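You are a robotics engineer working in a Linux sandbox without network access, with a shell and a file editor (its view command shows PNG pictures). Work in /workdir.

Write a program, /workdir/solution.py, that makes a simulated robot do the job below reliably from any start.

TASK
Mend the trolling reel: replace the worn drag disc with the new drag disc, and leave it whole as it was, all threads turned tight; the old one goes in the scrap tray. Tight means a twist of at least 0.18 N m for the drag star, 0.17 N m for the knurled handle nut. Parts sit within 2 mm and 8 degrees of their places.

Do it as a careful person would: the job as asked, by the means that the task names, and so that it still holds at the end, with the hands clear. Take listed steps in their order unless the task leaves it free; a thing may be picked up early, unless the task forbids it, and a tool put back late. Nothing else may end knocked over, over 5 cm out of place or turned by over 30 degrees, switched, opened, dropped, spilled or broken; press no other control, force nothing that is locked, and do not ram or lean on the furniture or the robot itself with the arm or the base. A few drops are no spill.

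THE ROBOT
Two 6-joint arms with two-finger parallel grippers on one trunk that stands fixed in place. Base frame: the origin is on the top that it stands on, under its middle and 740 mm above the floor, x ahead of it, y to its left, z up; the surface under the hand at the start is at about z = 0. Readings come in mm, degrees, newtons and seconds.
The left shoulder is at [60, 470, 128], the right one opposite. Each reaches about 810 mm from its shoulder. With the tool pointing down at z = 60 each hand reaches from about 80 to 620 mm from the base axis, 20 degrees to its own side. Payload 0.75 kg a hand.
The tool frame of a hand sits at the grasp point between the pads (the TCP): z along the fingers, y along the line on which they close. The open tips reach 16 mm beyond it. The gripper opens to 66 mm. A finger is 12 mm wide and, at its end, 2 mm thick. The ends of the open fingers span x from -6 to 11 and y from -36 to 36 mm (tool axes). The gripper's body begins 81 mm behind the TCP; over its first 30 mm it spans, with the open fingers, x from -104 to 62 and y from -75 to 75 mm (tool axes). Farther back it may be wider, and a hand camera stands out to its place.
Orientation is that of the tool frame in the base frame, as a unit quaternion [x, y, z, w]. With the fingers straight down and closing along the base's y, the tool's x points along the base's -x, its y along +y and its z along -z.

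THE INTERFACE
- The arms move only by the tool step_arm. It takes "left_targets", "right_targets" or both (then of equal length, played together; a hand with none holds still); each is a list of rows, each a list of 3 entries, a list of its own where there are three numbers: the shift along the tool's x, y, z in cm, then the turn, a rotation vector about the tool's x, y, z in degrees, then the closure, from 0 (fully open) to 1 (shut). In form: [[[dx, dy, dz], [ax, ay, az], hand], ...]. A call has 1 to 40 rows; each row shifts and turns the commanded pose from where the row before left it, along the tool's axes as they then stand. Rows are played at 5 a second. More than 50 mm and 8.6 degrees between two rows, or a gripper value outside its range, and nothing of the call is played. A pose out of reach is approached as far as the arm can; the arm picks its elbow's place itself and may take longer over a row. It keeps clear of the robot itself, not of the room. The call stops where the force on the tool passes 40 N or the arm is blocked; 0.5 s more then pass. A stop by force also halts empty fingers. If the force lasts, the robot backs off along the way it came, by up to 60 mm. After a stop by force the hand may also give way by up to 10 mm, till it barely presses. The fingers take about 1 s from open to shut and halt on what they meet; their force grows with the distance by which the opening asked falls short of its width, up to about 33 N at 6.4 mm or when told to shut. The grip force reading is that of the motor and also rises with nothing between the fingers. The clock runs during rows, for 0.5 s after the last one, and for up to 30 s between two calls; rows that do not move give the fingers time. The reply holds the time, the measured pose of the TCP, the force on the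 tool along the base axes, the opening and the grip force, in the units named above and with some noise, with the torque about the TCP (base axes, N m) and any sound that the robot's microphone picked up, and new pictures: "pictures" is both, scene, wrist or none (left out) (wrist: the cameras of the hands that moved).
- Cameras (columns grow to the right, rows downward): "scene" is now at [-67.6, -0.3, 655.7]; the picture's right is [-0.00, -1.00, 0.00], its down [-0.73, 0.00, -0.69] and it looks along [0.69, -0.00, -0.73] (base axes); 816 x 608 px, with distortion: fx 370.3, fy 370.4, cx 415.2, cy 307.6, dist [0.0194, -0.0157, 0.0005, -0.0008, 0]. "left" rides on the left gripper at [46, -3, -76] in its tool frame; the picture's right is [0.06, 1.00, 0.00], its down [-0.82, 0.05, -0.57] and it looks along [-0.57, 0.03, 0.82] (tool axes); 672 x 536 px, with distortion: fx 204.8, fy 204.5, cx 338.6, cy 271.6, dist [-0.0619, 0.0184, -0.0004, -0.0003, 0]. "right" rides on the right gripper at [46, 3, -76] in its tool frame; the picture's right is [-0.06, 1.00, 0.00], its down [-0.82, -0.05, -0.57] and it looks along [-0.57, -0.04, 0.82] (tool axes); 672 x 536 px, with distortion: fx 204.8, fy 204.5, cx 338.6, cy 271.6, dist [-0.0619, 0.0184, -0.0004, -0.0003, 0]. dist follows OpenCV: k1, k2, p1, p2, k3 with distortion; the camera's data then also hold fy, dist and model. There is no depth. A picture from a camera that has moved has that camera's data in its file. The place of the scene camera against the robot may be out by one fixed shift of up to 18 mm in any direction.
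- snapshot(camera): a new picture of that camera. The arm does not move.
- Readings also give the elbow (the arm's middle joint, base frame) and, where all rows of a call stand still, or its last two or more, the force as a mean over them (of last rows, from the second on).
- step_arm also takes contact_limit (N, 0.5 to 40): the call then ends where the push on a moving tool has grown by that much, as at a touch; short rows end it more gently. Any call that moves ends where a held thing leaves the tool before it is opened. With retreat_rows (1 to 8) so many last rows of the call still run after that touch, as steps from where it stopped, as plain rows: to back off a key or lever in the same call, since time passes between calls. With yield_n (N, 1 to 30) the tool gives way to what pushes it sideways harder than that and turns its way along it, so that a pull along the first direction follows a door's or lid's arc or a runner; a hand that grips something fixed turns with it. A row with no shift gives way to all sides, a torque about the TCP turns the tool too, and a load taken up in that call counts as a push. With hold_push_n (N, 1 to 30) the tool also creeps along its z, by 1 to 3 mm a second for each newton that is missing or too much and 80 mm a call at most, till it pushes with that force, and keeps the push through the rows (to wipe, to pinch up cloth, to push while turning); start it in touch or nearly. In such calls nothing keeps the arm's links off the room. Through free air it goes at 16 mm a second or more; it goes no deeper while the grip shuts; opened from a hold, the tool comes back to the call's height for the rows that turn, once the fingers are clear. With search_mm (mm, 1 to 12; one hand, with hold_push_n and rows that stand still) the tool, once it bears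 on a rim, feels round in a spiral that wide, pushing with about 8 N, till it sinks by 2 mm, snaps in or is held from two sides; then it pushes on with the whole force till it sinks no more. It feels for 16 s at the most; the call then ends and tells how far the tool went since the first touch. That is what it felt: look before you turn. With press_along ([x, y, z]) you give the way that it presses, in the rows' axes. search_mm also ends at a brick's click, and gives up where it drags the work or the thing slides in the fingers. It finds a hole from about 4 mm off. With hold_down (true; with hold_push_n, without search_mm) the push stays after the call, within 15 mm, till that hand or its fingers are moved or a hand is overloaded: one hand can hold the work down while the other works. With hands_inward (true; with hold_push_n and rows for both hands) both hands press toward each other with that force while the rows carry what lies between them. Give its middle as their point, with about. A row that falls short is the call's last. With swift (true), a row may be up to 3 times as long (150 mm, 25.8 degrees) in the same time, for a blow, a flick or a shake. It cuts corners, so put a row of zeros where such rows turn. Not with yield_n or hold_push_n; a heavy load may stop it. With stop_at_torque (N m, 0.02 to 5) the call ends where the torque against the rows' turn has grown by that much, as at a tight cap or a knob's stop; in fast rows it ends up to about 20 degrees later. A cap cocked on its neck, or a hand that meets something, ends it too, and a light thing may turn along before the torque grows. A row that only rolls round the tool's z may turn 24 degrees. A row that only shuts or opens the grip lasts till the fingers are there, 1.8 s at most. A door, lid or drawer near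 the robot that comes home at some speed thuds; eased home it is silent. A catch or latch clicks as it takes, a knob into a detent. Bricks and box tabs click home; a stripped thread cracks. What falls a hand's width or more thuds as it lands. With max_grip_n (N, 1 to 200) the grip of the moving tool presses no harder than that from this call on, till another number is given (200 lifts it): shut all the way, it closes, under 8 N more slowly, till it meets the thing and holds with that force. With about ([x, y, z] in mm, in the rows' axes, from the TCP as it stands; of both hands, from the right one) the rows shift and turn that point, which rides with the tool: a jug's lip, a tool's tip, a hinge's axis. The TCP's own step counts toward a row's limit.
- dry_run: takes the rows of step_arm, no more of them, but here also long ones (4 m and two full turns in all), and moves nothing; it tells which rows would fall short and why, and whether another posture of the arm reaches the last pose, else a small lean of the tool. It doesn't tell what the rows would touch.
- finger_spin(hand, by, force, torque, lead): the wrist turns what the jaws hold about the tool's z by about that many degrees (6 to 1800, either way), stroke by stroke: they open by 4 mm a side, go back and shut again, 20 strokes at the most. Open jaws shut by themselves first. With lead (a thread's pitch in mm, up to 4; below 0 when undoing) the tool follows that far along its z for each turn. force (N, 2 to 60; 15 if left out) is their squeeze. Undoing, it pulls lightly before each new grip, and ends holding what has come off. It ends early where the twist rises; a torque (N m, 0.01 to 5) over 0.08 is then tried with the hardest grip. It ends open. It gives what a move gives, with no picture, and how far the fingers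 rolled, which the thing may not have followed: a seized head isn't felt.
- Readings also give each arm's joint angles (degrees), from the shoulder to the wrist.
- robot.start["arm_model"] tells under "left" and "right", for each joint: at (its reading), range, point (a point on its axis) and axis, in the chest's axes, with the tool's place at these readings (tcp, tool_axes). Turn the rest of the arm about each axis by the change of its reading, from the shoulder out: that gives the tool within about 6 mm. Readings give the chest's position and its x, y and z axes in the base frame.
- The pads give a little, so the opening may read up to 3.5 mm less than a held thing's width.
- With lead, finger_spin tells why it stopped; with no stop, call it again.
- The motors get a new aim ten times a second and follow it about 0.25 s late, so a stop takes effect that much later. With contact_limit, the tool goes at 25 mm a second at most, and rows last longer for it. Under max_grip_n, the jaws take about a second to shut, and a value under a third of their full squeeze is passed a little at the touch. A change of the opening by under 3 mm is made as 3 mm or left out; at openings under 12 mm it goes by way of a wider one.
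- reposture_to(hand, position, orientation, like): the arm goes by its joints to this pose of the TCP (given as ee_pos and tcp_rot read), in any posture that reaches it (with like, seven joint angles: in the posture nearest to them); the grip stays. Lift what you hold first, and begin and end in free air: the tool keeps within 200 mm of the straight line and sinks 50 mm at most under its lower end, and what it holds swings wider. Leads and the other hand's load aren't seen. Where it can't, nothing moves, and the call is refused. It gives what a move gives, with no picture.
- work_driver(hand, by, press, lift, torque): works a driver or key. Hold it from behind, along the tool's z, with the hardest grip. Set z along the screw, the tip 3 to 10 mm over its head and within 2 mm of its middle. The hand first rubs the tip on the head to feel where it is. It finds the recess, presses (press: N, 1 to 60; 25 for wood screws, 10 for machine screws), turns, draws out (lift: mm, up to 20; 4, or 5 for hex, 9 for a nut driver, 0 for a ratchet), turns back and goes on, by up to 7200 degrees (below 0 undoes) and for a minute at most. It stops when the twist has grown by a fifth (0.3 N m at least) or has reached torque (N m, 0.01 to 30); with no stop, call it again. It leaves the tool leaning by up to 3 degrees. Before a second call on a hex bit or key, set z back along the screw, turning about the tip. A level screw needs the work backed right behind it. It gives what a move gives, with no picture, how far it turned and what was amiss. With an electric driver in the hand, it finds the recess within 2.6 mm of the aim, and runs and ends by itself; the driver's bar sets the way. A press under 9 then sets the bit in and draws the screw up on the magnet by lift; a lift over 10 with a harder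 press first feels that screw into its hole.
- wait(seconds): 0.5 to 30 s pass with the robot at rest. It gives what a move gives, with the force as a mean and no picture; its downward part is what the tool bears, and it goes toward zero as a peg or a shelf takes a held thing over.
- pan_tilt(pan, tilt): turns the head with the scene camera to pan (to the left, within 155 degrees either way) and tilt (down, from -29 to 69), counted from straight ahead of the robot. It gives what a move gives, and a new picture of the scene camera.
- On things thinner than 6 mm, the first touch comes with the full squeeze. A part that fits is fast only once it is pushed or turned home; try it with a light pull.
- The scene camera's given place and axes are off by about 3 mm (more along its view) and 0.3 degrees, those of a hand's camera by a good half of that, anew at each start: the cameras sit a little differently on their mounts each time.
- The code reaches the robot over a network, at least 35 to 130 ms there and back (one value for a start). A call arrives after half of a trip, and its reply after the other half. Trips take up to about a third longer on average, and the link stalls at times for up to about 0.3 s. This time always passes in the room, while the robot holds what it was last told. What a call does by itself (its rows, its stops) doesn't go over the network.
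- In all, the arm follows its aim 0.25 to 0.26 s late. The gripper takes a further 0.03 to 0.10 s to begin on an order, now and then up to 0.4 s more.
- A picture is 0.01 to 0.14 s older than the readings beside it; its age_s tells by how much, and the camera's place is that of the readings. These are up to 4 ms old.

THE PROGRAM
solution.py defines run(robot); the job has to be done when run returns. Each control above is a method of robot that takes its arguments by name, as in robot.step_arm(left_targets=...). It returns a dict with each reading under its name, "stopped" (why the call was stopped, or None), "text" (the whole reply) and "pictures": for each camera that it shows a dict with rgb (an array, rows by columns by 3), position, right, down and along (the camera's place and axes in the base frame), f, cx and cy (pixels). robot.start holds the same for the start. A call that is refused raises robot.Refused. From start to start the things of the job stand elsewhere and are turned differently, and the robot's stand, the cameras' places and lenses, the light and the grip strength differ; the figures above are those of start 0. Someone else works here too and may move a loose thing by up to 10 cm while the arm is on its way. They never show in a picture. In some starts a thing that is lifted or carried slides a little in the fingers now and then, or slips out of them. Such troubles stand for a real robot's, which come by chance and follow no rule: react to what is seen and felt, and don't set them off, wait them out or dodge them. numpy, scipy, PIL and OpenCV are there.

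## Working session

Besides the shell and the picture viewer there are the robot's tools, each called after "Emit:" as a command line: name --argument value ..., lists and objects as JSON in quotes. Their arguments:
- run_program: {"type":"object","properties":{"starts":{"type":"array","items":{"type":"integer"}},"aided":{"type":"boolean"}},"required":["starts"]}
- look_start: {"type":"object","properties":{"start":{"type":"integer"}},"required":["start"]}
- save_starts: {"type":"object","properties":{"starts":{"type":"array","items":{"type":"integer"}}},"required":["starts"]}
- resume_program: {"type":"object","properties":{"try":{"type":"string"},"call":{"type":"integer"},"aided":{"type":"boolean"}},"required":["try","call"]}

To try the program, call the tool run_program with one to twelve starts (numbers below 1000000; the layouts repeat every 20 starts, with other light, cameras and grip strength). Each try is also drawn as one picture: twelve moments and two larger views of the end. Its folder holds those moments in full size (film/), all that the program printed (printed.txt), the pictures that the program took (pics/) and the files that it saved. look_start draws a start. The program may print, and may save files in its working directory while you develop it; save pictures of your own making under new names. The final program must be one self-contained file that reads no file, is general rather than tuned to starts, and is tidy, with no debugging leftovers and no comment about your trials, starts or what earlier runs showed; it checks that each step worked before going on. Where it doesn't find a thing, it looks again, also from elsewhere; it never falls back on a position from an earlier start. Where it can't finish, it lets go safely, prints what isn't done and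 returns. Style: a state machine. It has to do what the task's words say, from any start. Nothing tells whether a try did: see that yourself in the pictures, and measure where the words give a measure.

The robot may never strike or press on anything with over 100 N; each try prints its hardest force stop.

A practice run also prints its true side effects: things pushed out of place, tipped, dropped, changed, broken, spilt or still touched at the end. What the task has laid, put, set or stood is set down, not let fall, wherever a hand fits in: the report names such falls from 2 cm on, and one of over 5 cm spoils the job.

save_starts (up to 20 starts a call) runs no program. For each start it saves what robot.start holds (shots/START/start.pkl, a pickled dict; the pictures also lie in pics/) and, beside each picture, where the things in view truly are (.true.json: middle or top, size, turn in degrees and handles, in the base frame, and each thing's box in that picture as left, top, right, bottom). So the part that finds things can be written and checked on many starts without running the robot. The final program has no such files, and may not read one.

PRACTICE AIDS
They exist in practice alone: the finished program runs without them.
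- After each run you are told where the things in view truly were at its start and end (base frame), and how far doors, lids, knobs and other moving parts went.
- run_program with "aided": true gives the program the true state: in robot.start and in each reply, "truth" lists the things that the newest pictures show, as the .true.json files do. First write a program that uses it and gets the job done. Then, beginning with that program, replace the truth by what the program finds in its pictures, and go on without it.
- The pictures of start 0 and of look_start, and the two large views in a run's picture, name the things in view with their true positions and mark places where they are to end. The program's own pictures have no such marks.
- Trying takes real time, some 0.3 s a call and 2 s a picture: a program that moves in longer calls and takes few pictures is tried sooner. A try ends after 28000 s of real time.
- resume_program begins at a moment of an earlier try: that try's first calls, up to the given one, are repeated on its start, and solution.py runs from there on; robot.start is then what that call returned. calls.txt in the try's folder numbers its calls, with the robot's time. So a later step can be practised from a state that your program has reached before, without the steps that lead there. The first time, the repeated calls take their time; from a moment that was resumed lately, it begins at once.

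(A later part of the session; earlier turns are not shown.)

```bash
cd /workdir; cat src/f_job.py
```

```text
# ---------------------------------------------------------------- the job

EASY_REACH, FULL_REACH = 0.96, 0.988


def grip_point(part, p, yaw):
    """Where the TCP has to be for a grip on the part that lies at p."""
    return p + (part.tips + TIP) * UP - part.pad * (about_z(yaw) @ DOWN)[:, 0]


class Job:
    """The state machine: each state is a method that returns the name of the next."""

    def __init__(self, robot):
        self.robot = robot
        self.arms = [Arm(robot, "left"), Arm(robot, "right")]
        self.main = self.helper = self.arm = self.bench = self.part = None
        self.scrapped = False
        self.hand_yaws = {}

    def run(self, state="survey"):
        while state:
            state = getattr(self, state)()

    # ------------------------------------------------------------ moving and looking

    def shape(self):
        arm = self.arm
        points = hand_shape(arm.width)
        return np.vstack([points, arm.load.body(*arm.hold)[::3]]) if arm.load else points

    def travel(self, goal, yaw):
        """Take the hand to the goal: straight where there is room, else over the top."""
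        arm, shape, goal = self.arm, self.shape(), np.asarray(goal, float)
        start = arm.pose()[0], arm.yaw()
        needed = min(14.0, self.bench.room(shape, *start) - 1, self.bench.room(shape, goal, yaw) - 1)
        routes = [[(goal, yaw)]]
        for height in (70.0, 130.0, CRUISE, CRUISE + 25):
            rise, over = (np.r_[p[:2], max(p[2], height)] for p in (start[0], goal))
            routes.append([(arm.within_reach(rise, 0.98), start[1]), (arm.within_reach(over, 0.98), yaw), (goal, yaw)])
        for route in routes:
            if self.bench.room_along(shape, [start] + route) >= needed:
                path = arm.line(route, spin=43.0)
                if path:
                    if not arm.follow(path):
                        raise Trouble("the %s hand was stopped on its way" % arm.side)
                    return
        raise Trouble("the %s hand finds no free way" % arm.side)

    def look(self, rough=False):
        """A picture from the hand; where it shows the reel well, the arm's calibration learns from it."""
        arm = self.arm
        view = arm.picture()
        if arm.width > FULL_OPENING - 1 and len(arm.calibration.shifts) < 7:
            arm.calibration.add_fingers(view, FULL_OPENING)
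        free = view.free.copy()
        if arm.load:
            view.hide(arm.load.body(*arm.held()))
        seen = self.bench.reel.fit(view, arm.pose()[0], rough)
        if seen:
            arm.calibration.add(arm.q, *seen)
        view.p, view.rot = arm.calibration.camera(arm.q)
        view.free = free
        return view

    def rest(self):
        side = np.sign(self.arm.chain.points[0, 1])
        goal = np.array([300.0, 450.0 * side, 280.0])
        if abs(self.arm.pose()[0][1] - goal[1]) > 40 or self.arm.pose()[0][2] < 240:
            self.travel(goal, 0.0)

    def use(self, arm):
        """Let this arm work; the other one makes room, and an arm that has not seen the reel yet calibrates on it."""
        if self.arm not in (None, arm):
            self.rest()
        self.arm = arm
        if not arm.calibration.views:
            self.calibrate()

    def calibrate(self):
        arm, reel = self.arm, self.bench.reel
        outward = (arm.chain.points[0] - reel.foot) * [1, 1, 0]
        outward /= length(outward)
        across, facing = np.cross(UP, outward), np.degrees(np.arctan2(-outward[1], -outward[0]))
        if arm is self.main:
            stops = [(0, 0, 245, 50), (0, 0, 220, -35), (100, -30, 220, 0), (80, 70, 235, 40), (-10, 70, 220, 60),
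                     (0, 0, 215, 120), (150, 40, 180, 10)]
        else:
            stops = [(130, 0, 230, 0), (160, 60, 200, -20), (160, -70, 200, 25), (220, 0, 130, 0), (150, 0, 150, 0)]
        arm.set_opening(FULL_OPENING)
        for out, aside, height, veer in stops:
            goal = arm.within_reach(reel.axis(height) + out * outward + aside * across)
            self.travel(goal, facing + veer)
            self.look(rough=len(arm.calibration.views) < 3)
        if len(arm.calibration.views) < 3:
            raise Trouble("the %s hand's camera does not make out the reel" % arm.side)

    def stance(self, arm, part, p, rot=None, limit=FULL_REACH, preferred=0.0):
        """The yaw at which the arm best takes or leaves the part at p, or None if there is none."""
        low, high = arm.yaw_range(p)
        if part.period and rot is not None:
            yaws = wrap(heading(rot), part.period) + np.arange(-360, 361, part.period)
        else:
            yaws = preferred + np.arange(-180, 181, 15)
        shape, options = hand_shape(part.opening), []
        for yaw in yaws[(yaws > low) & (yaws < high)]:
            goal = grip_point(part, p, yaw)
            if arm.stretch(goal + 15 * UP) < limit:
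                room = self.bench.room(shape, goal, yaw, (part, STAND, TRAY) if p[2] > 2 else (part,))
                options += [(abs(yaw - preferred) + 20 * max(0.0, 12 - room), yaw)] * (room > 2)
        return min(options)[1] if options else None

    def close_on(self, part, p, rot):
        """Shut the fingers on the part and check that they hold it."""
        arm = self.arm
        arm.set_opening(0)
        if abs(arm.width - part.width) > 2.5:
            arm.set_opening(part.opening)
            return False
        hand_p, hand_rot = arm.pose()
        arm.load, arm.hold = part, (hand_rot.T @ (p - hand_p) * [1, 0, 1], hand_rot.T @ rot)
        return True

    def let_go(self):
        part, self.arm.load = self.arm.load, None
        self.arm.set_opening(part.opening)

    def inspect_load(self, view):
        """Measure how the part sits in the fingers."""
        arm = self.arm
        p, rot = arm.held()
        found = arm.load.locate(view, p, 12, heading(rot), (5, 5, 2, 3, 3))
        if found:
            hand_p, hand_rot = arm.pose()
            arm.hold = hand_rot.T @ (found[0] - hand_p), hand_rot.T @ found[1]
        return found is not None

    def hand_for(self, p, yaw):
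        """Where the TCP has to be for the held part to be at p."""
        return p - about_z(yaw) @ DOWN @ self.arm.hold[0]

    def lower(self, p, yaw, speed=20.0):
        """Lower the held part towards p until it bears; gives how far above p it then is."""
        arm = self.arm
        goal = self.hand_for(p, yaw)
        for below in (1.5, 4.0, 6.5):
            free = arm.move((goal - below * UP, yaw), speed=speed, free=False, contact_limit=13)
            above = arm.pose()[0][2] - goal[2]
            if not free or above + below > 2.0:
                break
        return above

    def ease(self, yaw):
        """Take the push off what the hand bears on."""
        self.arm.move((self.arm.pose()[0] + 0.3 * UP, yaw), free=False)

    # ------------------------------------------------------------ states

    def survey(self):
        views = [View(self.robot.start["pictures"]["scene"])]
        reel = Reel.find(views[0])
        for pan, tilt in ((0, 55), (30, 55), (-30, 55)):
            if reel is None:
                views.append(View(self.robot.pan_tilt(pan=pan, tilt=tilt)["pictures"]["scene"]))
                reel = Reel.find(views[-1])
        if reel is None:
            raise Trouble("the reel is not to be seen")
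        self.bench = Bench(reel)
        self.main, self.helper = self.arms if reel.foot[1] > 0 else self.arms[::-1]
        self.arm = self.helper
        self.rest()
        view = View(self.robot.pan_tilt(pan=0, tilt=60)["pictures"]["scene"])
        for part, level in ((NEW, STAND_TOP), (TRAY, 0.0)):
            found = part.locate(view, np.array([300.0, 0.0, level]), 420)
            if found is None:
                raise Trouble("the %s is not to be seen" % part.name)
            self.bench.lying[part] = found
        self.bench.lying[STAND] = self.bench.lying[NEW][0] * [1, 1, 0], np.eye(3)
        self.use(self.main)
        return "decide"

    def decide(self):
        fitted, wanted = self.bench.fitted, [NEW] + ABOVE_THE_DISC
        if fitted != wanted[:len(fitted)]:
            self.part = fitted[-1]
            return "take_off"
        if not self.scrapped:
            self.part = WORN
            return "fetch"
        if fitted != wanted:
            self.part = wanted[len(fitted)]
            return "fetch"
        return "finish"

    def take_off(self):
        self.use(self.main)
        arm, part, reel = self.arm, self.part, self.bench.reel
        seat, rot = reel.axis(part.seat), about_z(reel.yaw - 90)
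        yaw = {NUT: -30.0, CRANK: wrap(reel.yaw - 90, 180), STAR: wrap(reel.yaw - 90, 60)}.get(part, 0.0)
        arm.set_opening(part.opening)
        self.travel(grip_point(part, seat, yaw) * [1, 1, 0] + CRUISE * UP, yaw)
        self.look()
        if part.turns:
            seat, rot = self.undo(seat, rot)
            yaw = arm.yaw()
        else:
            self.reach_down(grip_point(part, seat, yaw), yaw)
            if not self.close_on(part, seat, rot):
                raise Trouble("the fingers do not close on the %s" % part.name)
        arm.move((self.hand_for(reel.axis(SHAFT_TOP + 16), yaw), yaw), speed=60, free=False)
        self.bench.fitted.pop()
        return "route"

    def reach_down(self, goal, yaw):
        arm = self.arm
        arm.move((goal + 6 * UP, yaw), speed=80)
        arm.settle(goal + 6 * UP, yaw)
        self.look()
        arm.move((goal, yaw), speed=30)
        arm.settle(goal, yaw)

    def undo(self, p, rot):
        """Turn the threaded part until a light pull lifts it; gives its pose then."""
        arm, part = self.arm, self.part
        low, high = arm.yaw_range(p)
        for stroke in range(int(part.turns * 2) + 4):
            yaw = low + (heading(rot) - low) % part.period if part.period else low
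            goal = grip_point(part, p, yaw)
            if stroke == 0:
                arm.move((goal * [1, 1, 0] + CRUISE * UP, yaw), spin=43)
                self.reach_down(goal, yaw)
            else:
                arm.roll(yaw - arm.yaw(), pivot=part.pad * bool(part.period))
                arm.settle(goal, yaw, 0.5, 2, 1.0)
            if not self.close_on(part, p, rot):
                raise Trouble("the fingers do not close on the %s" % part.name)
            sweep = high - yaw
            arm.roll(sweep, sweep / 360, part.pad * bool(part.period))
            p, rot = p + sweep / 360 * UP, about_z(sweep) @ rot
            if self.comes_away():
                return p, rot
            self.let_go()
        raise Trouble("the %s does not come off its thread" % part.name)

    def comes_away(self):
        """Pull lightly on the held part; if it stays, the hand is put back."""
        arm = self.arm
        p, yaw = arm.pose()[0], arm.yaw()
        for pull, rise in ((3.5, 1.8), (7.0, 4.5)):
            arm.move((p + pull * UP, yaw), free=False, still=2)
            if arm.pose()[0][2] - p[2] < rise:
                arm.move((p, yaw), free=False)
                return False
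        return True

    def route(self):
        """Where the part in the hand goes next."""
        arm, part, fitted = self.arm, self.part, self.bench.fitted
        if part is WORN:
            return "scrap" if self.scrapper() is arm else "hand_over"
        if self.scrapped and fitted + [part] == ([NEW] + ABOVE_THE_DISC)[:len(fitted) + 1]:
            return "put_on" if arm is self.main else "hand_over"
        return "park"

    def scrapper(self):
        tray = self.bench.lying[TRAY][0] + 40 * UP
        return self.main if self.main.stretch(tray) < max(EASY_REACH, self.helper.stretch(tray)) else self.helper

    def park(self):
        reel = self.bench.reel
        side = np.sign(self.main.chain.points[0, 1])
        spots = [np.array([x, reel.foot[1] + side * y, 0.0]) for x in range(200, 351, 10) for y in range(150, 361, 10)]
        spots.sort(key=lambda p: length(p - reel.foot) + abs(p[0] - 260) / 2)
        return self.set_aside(spots, [self.arm])

    def hand_over(self):
        spots = [np.array([x, y, 0.0]) for x in range(150, 401, 10) for y in range(-130, 131, 10)]
        spots.sort(key=lambda p: max(arm.chain.stretch(p + 30 * UP) for arm in self.arms) + 0.002 * max(0, 200 - p[0]))
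        return self.set_aside(spots, self.arms)

    def set_aside(self, spots, arms):
        """Set the part down on the first of the spots that is bare and where the arms have room to take it."""
        arm, part, bench = self.arm, self.part, self.bench
        for margin in (24.0, 8.0):
            taken = []
            for spot in spots:
                if any(length(spot - other) < 30 for other in taken):
                    continue
                outline = np.vstack([part.body(spot, np.eye(3))[::3] * [1, 1, 0], spot])
                if bench.clearance(outline) < margin:
                    continue
                yaws = [self.stance(other, part, spot, np.eye(3) if part.period else None) for other in arms]
                if None in yaws:
                    continue
                yaw = yaws[arms.index(arm)]
                if bench.room(hand_shape(part.opening), grip_point(part, spot, yaw), yaw) < margin / 2:
                    continue
                self.travel(arm.within_reach(self.hand_for(spot + 70 * UP, yaw), 0.98), yaw)
                view = self.look()
                self.inspect_load(view)
                view.hide(part.body(*arm.held()))
                patch = np.vstack([spot + (outline - spot) * (k + 10 / part.reach) for k in np.linspace(0, 1, 8)])
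                if view.is_bare(patch)[0]:
                    self.set_down(spot, yaw)
                    return "decide"
                taken.append(spot)
        raise Trouble("there is no free place for the %s" % part.name)

    def set_down(self, spot, yaw):
        arm, part = self.arm, self.part
        arm.move((self.hand_for(spot + 8 * UP, yaw), yaw), speed=100)
        above = self.lower(spot, yaw)
        self.ease(yaw)
        p, rot = arm.held()
        self.let_go()
        self.bench.lying[part] = np.r_[p[:2], spot[2]], about_z(heading(rot))
        self.hand_yaws[part] = yaw
        arm.move((arm.within_reach(arm.pose()[0] + (part.height + 20) * UP, FULL_REACH), yaw), speed=100)
        found = part.locate(self.look(), self.bench.lying[part][0], 15, heading(rot))
        if found is None:
            raise Trouble("the %s does not lie where it was set down" % part.name)
        self.bench.lying[part] = np.r_[found[0][:2], spot[2]], about_z(heading(found[1]))

    def scrap(self):
        arm, bench = self.arm, self.bench
        for _ in range(4):
            middle = bench.lying[TRAY][0]
            self.travel(arm.within_reach(middle + [25, 0, 125], 0.975), 0.0)
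            view = self.look()
            self.inspect_load(view)
            view.hide(WORN.body(*arm.held()))
            found = TRAY.locate(view, middle, 130)
            if found is None:
                raise Trouble("the scrap tray is not to be seen")
            bench.lying[TRAY] = found[0] * [1, 1, 0], about_z(heading(found[1]))
            if length(found[0] - middle) < 25:
                break
        if self.scrapper() is not arm:
            return "hand_over"
        spot = bench.lying[TRAY][0] + TRAY_FLOOR * UP
        self.travel(arm.within_reach(self.hand_for(spot + 35 * UP, 0.0), FULL_REACH), 0.0)
        self.set_down(spot, 0.0)
        self.scrapped = True
        return "decide"

    def fetch(self):
        part, bench = self.part, self.bench
        for _ in range(5):
            p, rot = bench.lying[part]
            first = self.scrapper() if part is WORN else self.main
            second = self.helper if first is self.main else self.main
            choices = [(first, 0.975), (second, 0.975), (first, FULL_REACH), (second, FULL_REACH)]
            choices = [(arm, self.stance(arm, part, p, rot, limit, self.hand_yaws.get(part, 0.0))) for arm, limit in choices]
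            arm, yaw = next((choice for choice in choices if choice[1] is not None), (None, None))
            if arm is None:
                raise Trouble("no hand gets at the %s" % part.name)
            self.use(arm)
            arm.set_opening(part.opening)
            if self.approach(yaw):
                del bench.lying[part]
                arm.move((arm.within_reach(arm.pose()[0] + 35 * UP, FULL_REACH), arm.yaw()), speed=70, free=False)
                self.inspect_load(self.look())
                return "route"
        raise Trouble("the %s cannot be picked up" % part.name)

    def approach(self, yaw):
        """Come down on the lying part, looking on the way, and grip it; False if it was not as expected."""
        arm, part, bench = self.arm, self.part, self.bench
        for height, tolerance in ((65.0, 20.0), (part.height - part.tips + 6, 4.0)):
            p, rot = bench.lying[part]
            goal = arm.within_reach(grip_point(part, p, yaw) + height * UP, FULL_REACH)
            if height == 65.0:
                self.travel(goal, yaw)
            else:
                arm.move((goal, yaw), speed=100)
            view = self.look()
            found = part.locate(view, p, 20, heading(rot)) or part.locate(view, p, 125)
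            if found is None:
                raise Trouble("the %s is not to be seen" % part.name)
            veer = wrap(heading(found[1]) - heading(rot), part.period) if part.period else 0.0
            bench.lying[part] = np.r_[found[0][:2], p[2]], about_z(heading(rot) + veer)
            if part is NEW and p[2] > 10:
                bench.lying[STAND] = found[0] * [1, 1, 0], np.eye(3)
            if length((found[0] - p)[:2]) > tolerance or abs(veer) > 10:
                return False
            yaw += veer
        p, rot = bench.lying[part]
        goal = grip_point(part, p, yaw)
        arm.move((goal + 3 * UP, yaw), speed=40)
        arm.settle(goal + 3 * UP, yaw, 0.5, 3, 1.0)
        arm.move((goal, yaw), speed=20, free=False)
        return self.close_on(part, p, rot)

    def put_on(self):
        arm, part, reel = self.arm, self.part, self.bench.reel
        low, high = arm.yaw_range(reel.foot)
        yaw = high if part.turns else 0.0
        if part is CRANK:
            yaw = wrap(reel.yaw - 90, 180) + wrap(arm.yaw() - heading(arm.held()[1]), 180)
        self.travel(self.hand_for(reel.axis(SHAFT_TOP + 20), yaw), yaw)
        self.inspect_load(self.look())
        goal = self.hand_for(reel.axis(SHAFT_TOP + 4), yaw)
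        arm.move((goal, yaw), speed=50)
        arm.settle(goal, yaw)
        above = self.lower(reel.axis(part.seat + part.turns), yaw)
        if above > 2.5:
            raise Trouble("the %s does not go down the shaft" % part.name)
        if part.turns:
            return "screw"
        self.ease(yaw)
        self.let_go()
        self.bench.fitted.append(part)
        arm.move((arm.pose()[0] + 20 * UP, yaw), speed=60)
        self.look()
        arm.move((arm.pose()[0] * [1, 1, 0] + CRUISE * UP, yaw), speed=100)
        return "decide"

    def screw(self):
        return None

    def finish(self):
        self.rest()


def run(robot):
    Job(robot).run()
```

```bash
cd /workdir; cat src/c_vision.py
```

```text
# ---------------------------------------------------------------- pictures


class View:
    """A picture, balanced on the grey of the bench, with its camera."""

    def __init__(self, picture):
        self.rgb = picture["rgb"]
        self.p = np.array(picture["position"], float)
        self.rot = square_up(np.array([picture["right"], picture["down"], picture["along"]], float).T)
        self.matrix = np.array([[picture["f"], 0, picture["cx"]],
                                [0, picture.get("fy", picture["f"]), picture["cy"]], [0, 0, 1.0]])
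        self.dist = np.array(picture.get("dist", np.zeros(5)), float)
        image = self.rgb.astype(np.float32)
        rows = slice(0, 220, 4) if self.matrix[0, 0] < 260 else slice(image.shape[0] // 3, None, 4)
        pixels = image[rows, ::4].reshape(-1, 3)
        plain = (np.ptp(pixels, axis=1) < 0.3 * pixels.max(1)) & (pixels.sum(1) > 200)
        self.image = image / np.median(pixels[plain] if plain.sum() > 50 else pixels + 1, axis=0)
        self.free = np.zeros(image.shape[:2], np.float32)
        self.free[3:-3, 3:-3] = 1

    def project(self, points, pose=None):
        p, rot = pose or (self.p, self.rot)
        local = (np.asarray(points, float) - p) @ rot
        depth = np.maximum(local[..., 2], 1e-3)
        x, y = local[..., 0] / depth, local[..., 1] / depth
        r2 = np.minimum(x * x + y * y, 8.0)
        k1, k2, p1, p2, k3 = self.dist
        radial = 1 + r2 * (k1 + r2 * (k2 + r2 * k3))
        u = x * radial + 2 * p1 * x * y + p2 * (r2 + 2 * x * x)
        v = y * radial + p1 * (r2 + 2 * y * y) + 2 * p2 * x * y
        return np.stack([u, v], -1) * self.matrix[[0, 1], [0, 1]] + self.matrix[:2, 2]

    def rays(self, pixels):
        flat = cv2.undistortPointsIter(np.asarray(pixels, float).reshape(-1, 1, 2), self.matrix, self.dist,
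                                       None, None, (cv2.TERM_CRITERIA_COUNT, 25, 0)).reshape(-1, 2)
        return np.c_[flat, np.ones(len(flat))] @ self.rot.T

    def at_height(self, pixels, z):
        rays = self.rays(pixels)
        return self.p + rays * (z - self.p[2]) / np.minimum(rays[:, 2:], -1e-3)

    def sample(self, pixels, image=None):
        pixels = np.asarray(pixels, np.float32)
        return cv2.remap(self.image if image is None else image, pixels[..., 0], pixels[..., 1], cv2.INTER_LINEAR)

    def shows(self, pixels):
        """Which pixels lie in the picture and are not hidden by the gripper."""
        return self.sample(pixels[None], self.free)[0] > 0.99 if len(pixels) else np.zeros(0, bool)

    def hide(self, points):
        hull = cv2.convexHull(np.clip(self.project(points), -2000, 2000).astype(np.int32))
        cv2.fillConvexPoly(self.free, hull, 0)
        cv2.polylines(self.free, [hull], True, 0, 6)

    def is_bare(self, points):
        """Whether the bench is plain at the points, as far as they are in sight, and the share of them in sight."""
        pixels = self.project(points)
        shown = self.shows(pixels)
        soft = cv2.GaussianBlur(self.image, (0, 0), 1.0)
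        level = np.log(soft.mean(-1) + 0.05)
        slope = np.hypot(cv2.Sobel(level, -1, 1, 0), cv2.Sobel(level, -1, 0, 1)) / 8
        odd = (slope > 0.045) | (np.ptp(soft, axis=-1) > 0.2 * soft.mean(-1)) | (soft.max(-1) < 0.33)
        return (self.sample(pixels[None], odd.astype(np.float32))[0][shown] > 0.5).sum() < 4, shown.mean()


def colours(c):
    r, g, b = c[..., 0], c[..., 1], c[..., 2]
    total, span = r + g + b + 1e-3, c.max(-1) - c.min(-1)
    return {"red": (r > 0.52 * total) & (g - b < 0.22 * (r - b)) & (r - g > 0.1),
            "wood": (r - b > 0.18 * total) & (g - b > 0.25 * (r - b)) & (g - b < 0.58 * (r - b)) & (total > 0.45),
            "gold": (r - b > 0.25 * total) & (g - b > 0.5 * (r - b)) & (g < r) & (total > 0.45),
            "grey": (span < 0.07 * total) & (total > 1.2),
            "dark": (total < 1.0) & (span < 0.09)}


def ring(radius, z, middle=(0.0, 0.0), n=48):
    a = np.arange(n) * 2 * np.pi / n
    return np.c_[middle[0] + radius * np.cos(a), middle[1] + radius * np.sin(a), np.full(n, float(z))]


def lathe(profile, middle=(0.0, 0.0), n=48):
    return np.vstack([ring(radius, z, middle, n) for radius, z in profile])


def block(xs, ys, zs):
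    return np.array([[x, y, z] for x in xs for y in ys for z in zs], float)


def silhouette(view, points, pose=None, gap=2.5):
    """The outline of a convex body, as points on the body and the outline's direction at each."""
    p, rot = pose or (view.p, view.rot)
    local = (points - p) @ rot
    if local[:, 2].min() < 8:
        return np.zeros((0, 6))
    flat = (local[:, :2] / local[:, 2:] * view.matrix[0, 0]).astype(np.float32)
    first = cv2.convexHull(flat, returnPoints=False).ravel()
    second = np.roll(first, -1)
    spans = np.linalg.norm(flat[first] - flat[second], axis=1)
    counts = np.clip(np.round(spans / gap), 1, 80).astype(int)
    which = np.repeat(np.arange(len(first)), counts)
    f = np.concatenate([(np.arange(k) + 0.5) / k for k in counts])
    keep = (spans[which] < 12) | (np.minimum(f, 1 - f) * spans[which] > 2.5)
    a, b = points[first[which[keep]]], points[second[which[keep]]]
    return np.hstack([a + (b - a) * f[keep, None], (b - a) / np.linalg.norm(b - a, axis=1)[:, None]])


def outline(view, points, pose=None, gap=2.5):
    return traced_edges(view, silhouette(view, points, pose, gap), pose)


EDGE_MIX = {"wood": np.array([1.0, 0.0, -1.0]), "red": np.array([0.26, -0.63, 0.37])}


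def colour_edges(view, pixels, normals, kind, reach):
    """Along each normal, where a colour ends: offsets in pixels, and which of them were found."""
    steps = np.arange(-reach - 3, reach + 3.01, 0.5)
    profile = view.sample(pixels[:, None] + normals[:, None] * steps[None, :, None])
    seen = colours(profile)
    inside = seen[kind].astype(int)
    outside = (seen["grey"] if kind == "wood" else ~seen[kind] & ~seen["dark"]).astype(int)
    m = len(steps) - 12
    votes = sum(inside[:, i:i + m] + outside[:, i + 9:i + 9 + m] for i in range(4))
    level = profile @ EDGE_MIX[kind]
    if kind == "red":
        level = level / (profile.sum(-1) + 0.3)
    score = np.where(votes >= 7, level[:, 4:4 + m] - level[:, 8:8 + m], -1)
    best, each = score.argmax(1), np.arange(len(pixels))
    window = level[each[:, None], best[:, None] + np.arange(13)]
    high, low = window[:, 1:3].mean(1), window[:, 10:12].mean(1)
    filled = ((window[:, 3:10] - low[:, None]) / np.maximum(high - low, 1e-3)[:, None]).sum(1)
    return steps[best + 6] + (filled - 3.5) / 2, (score[each, best] > 0) & (high - low > 0.02)


def sharpest_edges(view, pixels, normals, reach, rising=False):
    """Along each normal, where the picture changes most: offsets in pixels, and how much it changes there."""
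    steps = np.arange(-reach - 1.25, reach + 1.3, 0.5)
    across = pixels[:, None] + normals[:, None] * steps[None, :, None]
    along = normals[:, None, ::-1] * [1, -1]
    profile = sum(view.sample(across + k * along) for k in (-1, 0, 1)) / 3
    profile = np.sqrt(np.minimum(profile, 1.6) + 0.05)
    change = profile[:, 3:] - profile[:, :-3]
    change = np.maximum(change.mean(-1), 0) if rising else np.sqrt((change ** 2).mean(-1))
    middles = steps[1:-2] + 0.25
    peaks = (change[:, 1:-1] >= change[:, :-2]) & (change[:, 1:-1] >= change[:, 2:])
    best = (peaks * np.sqrt(change[:, 1:-1]) * np.exp(-0.5 * (middles[1:-1] / reach) ** 2)).argmax(1)
    each = np.arange(len(pixels))
    before, at, after = (change[each, best + k] for k in range(3))
    between = np.clip((after - before) / np.maximum(4 * (2 * at - before - after), 1e-6), -0.25, 0.25)
    return middles[best + 1] + between, at * peaks[each, best]


def trace(corners, gap, closed=True, margin=0.0):
    """Points along a chain of corners, and the direction of the chain at each."""
    corners = np.asarray(corners, float)
    points, directions = [], []
    for a, b in zip(corners, np.roll(corners, -1, 0) if closed else corners[1:]):
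        span = length(b - a)
        n = max(1, round((span - 2 * margin) / gap))
        points += [a + (b - a) * (margin + (span - 2 * margin) * (i + 0.5) / n) / span for i in range(n)]
        directions += [(b - a) / span] * n
    return np.hstack([points, directions])


def traced_edges(view, chain, pose=None):
    pixels = view.project(chain[:, :3], pose)
    along = view.project(chain[:, :3] + 0.05 * chain[:, 3:], pose) - pixels
    return chain[:, :3], pixels, np.c_[along[:, 1], -along[:, 0]] / (np.linalg.norm(along, axis=1)[:, None] + 1e-12)


def robust_fit(residual, spread, scale, x=None, rounds=5):
    """Gauss-Newton with a Cauchy loss and a pull to zero; gives the values, their information and the residuals."""
    x = np.zeros(len(spread)) if x is None else x.copy()
    errors = residual(x)
    slope = np.array([(residual(x + step) - errors) / 0.01 for step in np.eye(len(x)) * 0.01]).T
    for _ in range(rounds):
        weighted = slope.T / (1 + (errors / scale) ** 2)
        information = weighted @ slope
        prior = (0.5 / np.asarray(spread, float)) ** 2
        x -= np.linalg.solve(information + np.diag(prior), weighted @ errors + prior * x)
        errors = residual(x)
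    return x, information, errors


# ---------------------------------------------------------------- the fingers, as their camera sees them

FINGER = np.array([[15.9, 4.8, -12.3], [8.1, 0.0, TIP], [-1.95, 0.0, TIP], [-5.5, 0.0, -4.1]])


def finger_corners(width, side):
    return (FINGER + [0, width / 2, 0]) * [1, side, 1]


def hide_fingers(view, mount, width):
    """Marks the part of a hand camera's picture that the gripper takes up."""
    rows, columns = view.free.shape
    mask = np.zeros((rows, columns), np.uint8)
    for side in (-1, 1):
        c, a, b, d = view.project(finger_corners(width, side), mount)
        shoulder = a + (c - a) * (254 - a[1]) / (c[1] - a[1])
        heel = b + (d - b) * 12 - [side * 25, 0]
        border = columns * (side > 0)
        cv2.fillPoly(mask, [np.round([shoulder, a, b, heel, (border, heel[1]), (border, 250)]).astype(np.int32)], 1)
    view.free[cv2.dilate(mask, np.ones((7, 7), np.uint8)) > 0] = 0


def camera_shift(view, mount, width):
    """How far the camera sits from its nominal mount, by the outline of the open fingers; or None."""
    chain = np.vstack([trace(finger_corners(width, side)[::-side], 0.8, False, 1.5) for side in (-1, 1)])
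    shift = np.zeros(3)
    for reach in (12, 6, 3, 2):
        points, pixels, normals = traced_edges(view, chain, (mount[0] + shift, mount[1]))
        offsets, change = sharpest_edges(view, pixels, normals, reach, rising=True)
        edges = pixels + normals * offsets[:, None]
        good = (change > 0.03) & (view.sample((edges - 2.5 * normals)[None])[0].max(1) < 0.65)
        if good.mean() < 0.6:
            return None

        def residual(x):
            return ((view.project(points, (mount[0] + x, mount[1])) - edges) * normals).sum(1)[good]

        shift, _, errors = robust_fit(residual, [3, 3, 3], reach / 4, shift)
    return shift if np.median(abs(errors)) < 0.3 else None


# ---------------------------------------------------------------- the reel's fixed body

CAGE = np.array([19.6, 0.0])
BOARD = block((-48.3, 121.0), (-70.3, 70.3), (0.0, 9.7))
SIDE_PLATE = lathe([(50.0, 88.0), (52.1, 84.3)], CAGE, 72)
PLATE_FOOT = ring(52.1, 75.3, CAGE, 72)
SHAFT_TOP = 160.0
KNOB_TOP = 175.0


def wall_angle(points, camera):
    """How steeply the camera looks at the side plate's wall at these points; at a glancing angle it looks grey."""
    outward, sight = points[:, :2] - CAGE, camera - points
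    sine = (outward * sight[:, :2]).sum(1) / np.linalg.norm(outward, axis=1) / np.linalg.norm(sight, axis=1)
    return np.degrees(np.arcsin(sine))


class Reel:
    """The reel's place: its shaft stands on `foot`, its board runs along `yaw`."""

    def __init__(self, foot, yaw):
        self.foot, self.yaw = np.array([foot[0], foot[1], 0.0]), yaw
        self.rot = about_z(yaw)

    @classmethod
    def find(cls, view):
        """The reel as a picture from afar shows it, by its red side plate and its wooden board; or None."""
        seen = {k: v.astype(np.float32) for k, v in colours(view.image).items()}
        grid = np.stack([*np.meshgrid(np.arange(60, 560, 2.0), np.arange(-500, 500, 2.0)), np.full((500, 250), 86.0)], -1)
        radii = 2 * np.hypot(*np.mgrid[-36:37, -36:37])
        stamp = (radii < 52).astype(np.float32) - ((radii > 58) & (radii < 70))
        red = cv2.filter2D(view.sample(view.project(grid), seen["red"]), -1, stamp / (stamp > 0).sum())
        _, share, _, (column, row) = cv2.minMaxLoc(red)
        if share < 0.3:
            return None
        top = block(np.arange(-58, 132, 4.0), np.arange(-80, 81, 4.0), (10.0,))
        inside = (abs(top[:, 0] - 36.4) < 84.7) & (abs(top[:, 1]) < 70.3)
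        wood = seen["wood"] - seen["grey"]

        def score(reel):
            on_board = view.sample(view.project(reel.place(top))[None], wood)[0] @ np.where(inside, 1.0, -1.0)
            return on_board + 40 * view.sample(view.project(reel.place(ring(6.0, 165.0)))[None], seen["gold"]).mean()

        def placed(x):
            return cls(grid[row, column, :2] + x[:2] - about_z(x[2])[:2, :2] @ CAGE, wrap(x[2]))

        best = max((np.array([0.0, 0.0, yaw]) for yaw in range(0, 360, 5)), key=lambda x: score(placed(x)))
        for step in (2.0, 2.0, 2.0, 1.0, 1.0):
            best = max((best + x for x in block(*[(0, -step, step)] * 3)), key=lambda x: score(placed(x)))
        return placed(best)

    def place(self, points):
        return np.asarray(points, float) @ self.rot.T + self.foot

    def axis(self, z):
        return self.foot + z * UP

    def bodies(self, camera):
        red_wall = PLATE_FOOT[wall_angle(PLATE_FOOT, (camera - self.foot) @ self.rot) > 18]
        return {"red": self.place(np.vstack([SIDE_PLATE, red_wall])), "wood": self.place(BOARD)}

    def rough_pose(self, view, reach=45):
        """The camera's pose, turned so that board and side plate fall on their colours."""
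        seen = {k: v * view.free for k, v in colours(cv2.blur(view.image, (3, 3))).items()}
        masks = np.zeros((2,) + view.image.shape[:2], np.float32)
        for mask, body in zip(masks, self.bodies(view.p).values()):
            pixels = outline(view, body)[1]
            if len(pixels) > 2:
                cv2.fillPoly(mask, [np.clip(pixels, -2000, 2000).astype(np.int32)], 1)
        masks[1][masks[0] > 0] = 0
        gains = (seen["red"] - 0.5 * seen["grey"] - seen["wood"], seen["wood"] - seen["grey"])
        score = sum(cv2.matchTemplate(np.pad(g, reach), m, cv2.TM_CCORR) for g, m in zip(gains, masks))
        middle = view.project(self.place(SIDE_PLATE.mean(0)))
        found, expected = view.rays([middle + cv2.minMaxLoc(score)[3] - reach, middle])
        swing = np.cross(found, expected) / length(found) / length(expected)
        return view.p, turn(np.degrees(swing)) @ view.rot

    def fit(self, view, pivot, rough=False):
        """The camera's true pose and its covariance (shift of `pivot`, turn), or None."""
        pose = self.rough_pose(view) if rough else (view.p, view.rot)
        for reach in (8, 6, 4, 2, 2) if rough else (4, 2, 2):
            found = []
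            for kind, body in self.bodies(pose[0]).items():
                points, pixels, normals = outline(view, body, pose)
                if len(points) == 0:
                    return None
                offsets, good = colour_edges(view, pixels, normals, kind, reach)
                good &= view.shows(pixels + normals * offsets[:, None])
                local = (points - self.foot) @ self.rot
                if kind == "wood":
                    good &= local[:, 0] < 75
                else:
                    good &= abs(wall_angle(local, (pose[0] - self.foot) @ self.rot) - 18) > 6
                if good.sum() < 25:
                    return None
                found.append(np.c_[points, pixels + normals * offsets[:, None], normals][good])
            found = np.vstack(found)

            def shifted(x, p=pose[0], rot=pose[1]):
                return pivot + x[:3] + turn(x[3:]) @ (p - pivot), turn(x[3:]) @ rot

            def residual(x):
                return ((view.project(found[:, :3], shifted(x)) - found[:, 3:5]) * found[:, 5:]).sum(1)

            x, information, errors = robust_fit(residual, [10, 10, 10, 5, 5, 5], reach / 5)
            pose = shifted(x)
        if np.median(abs(errors)) > 0.4:
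            return None
        covariance = np.linalg.inv(information + 1e-4 * np.eye(6)) + np.diag([0.1, 0.1, 0.15, 0.04, 0.04, 0.04]) ** 2
        return pose[0], pose[1], covariance
```

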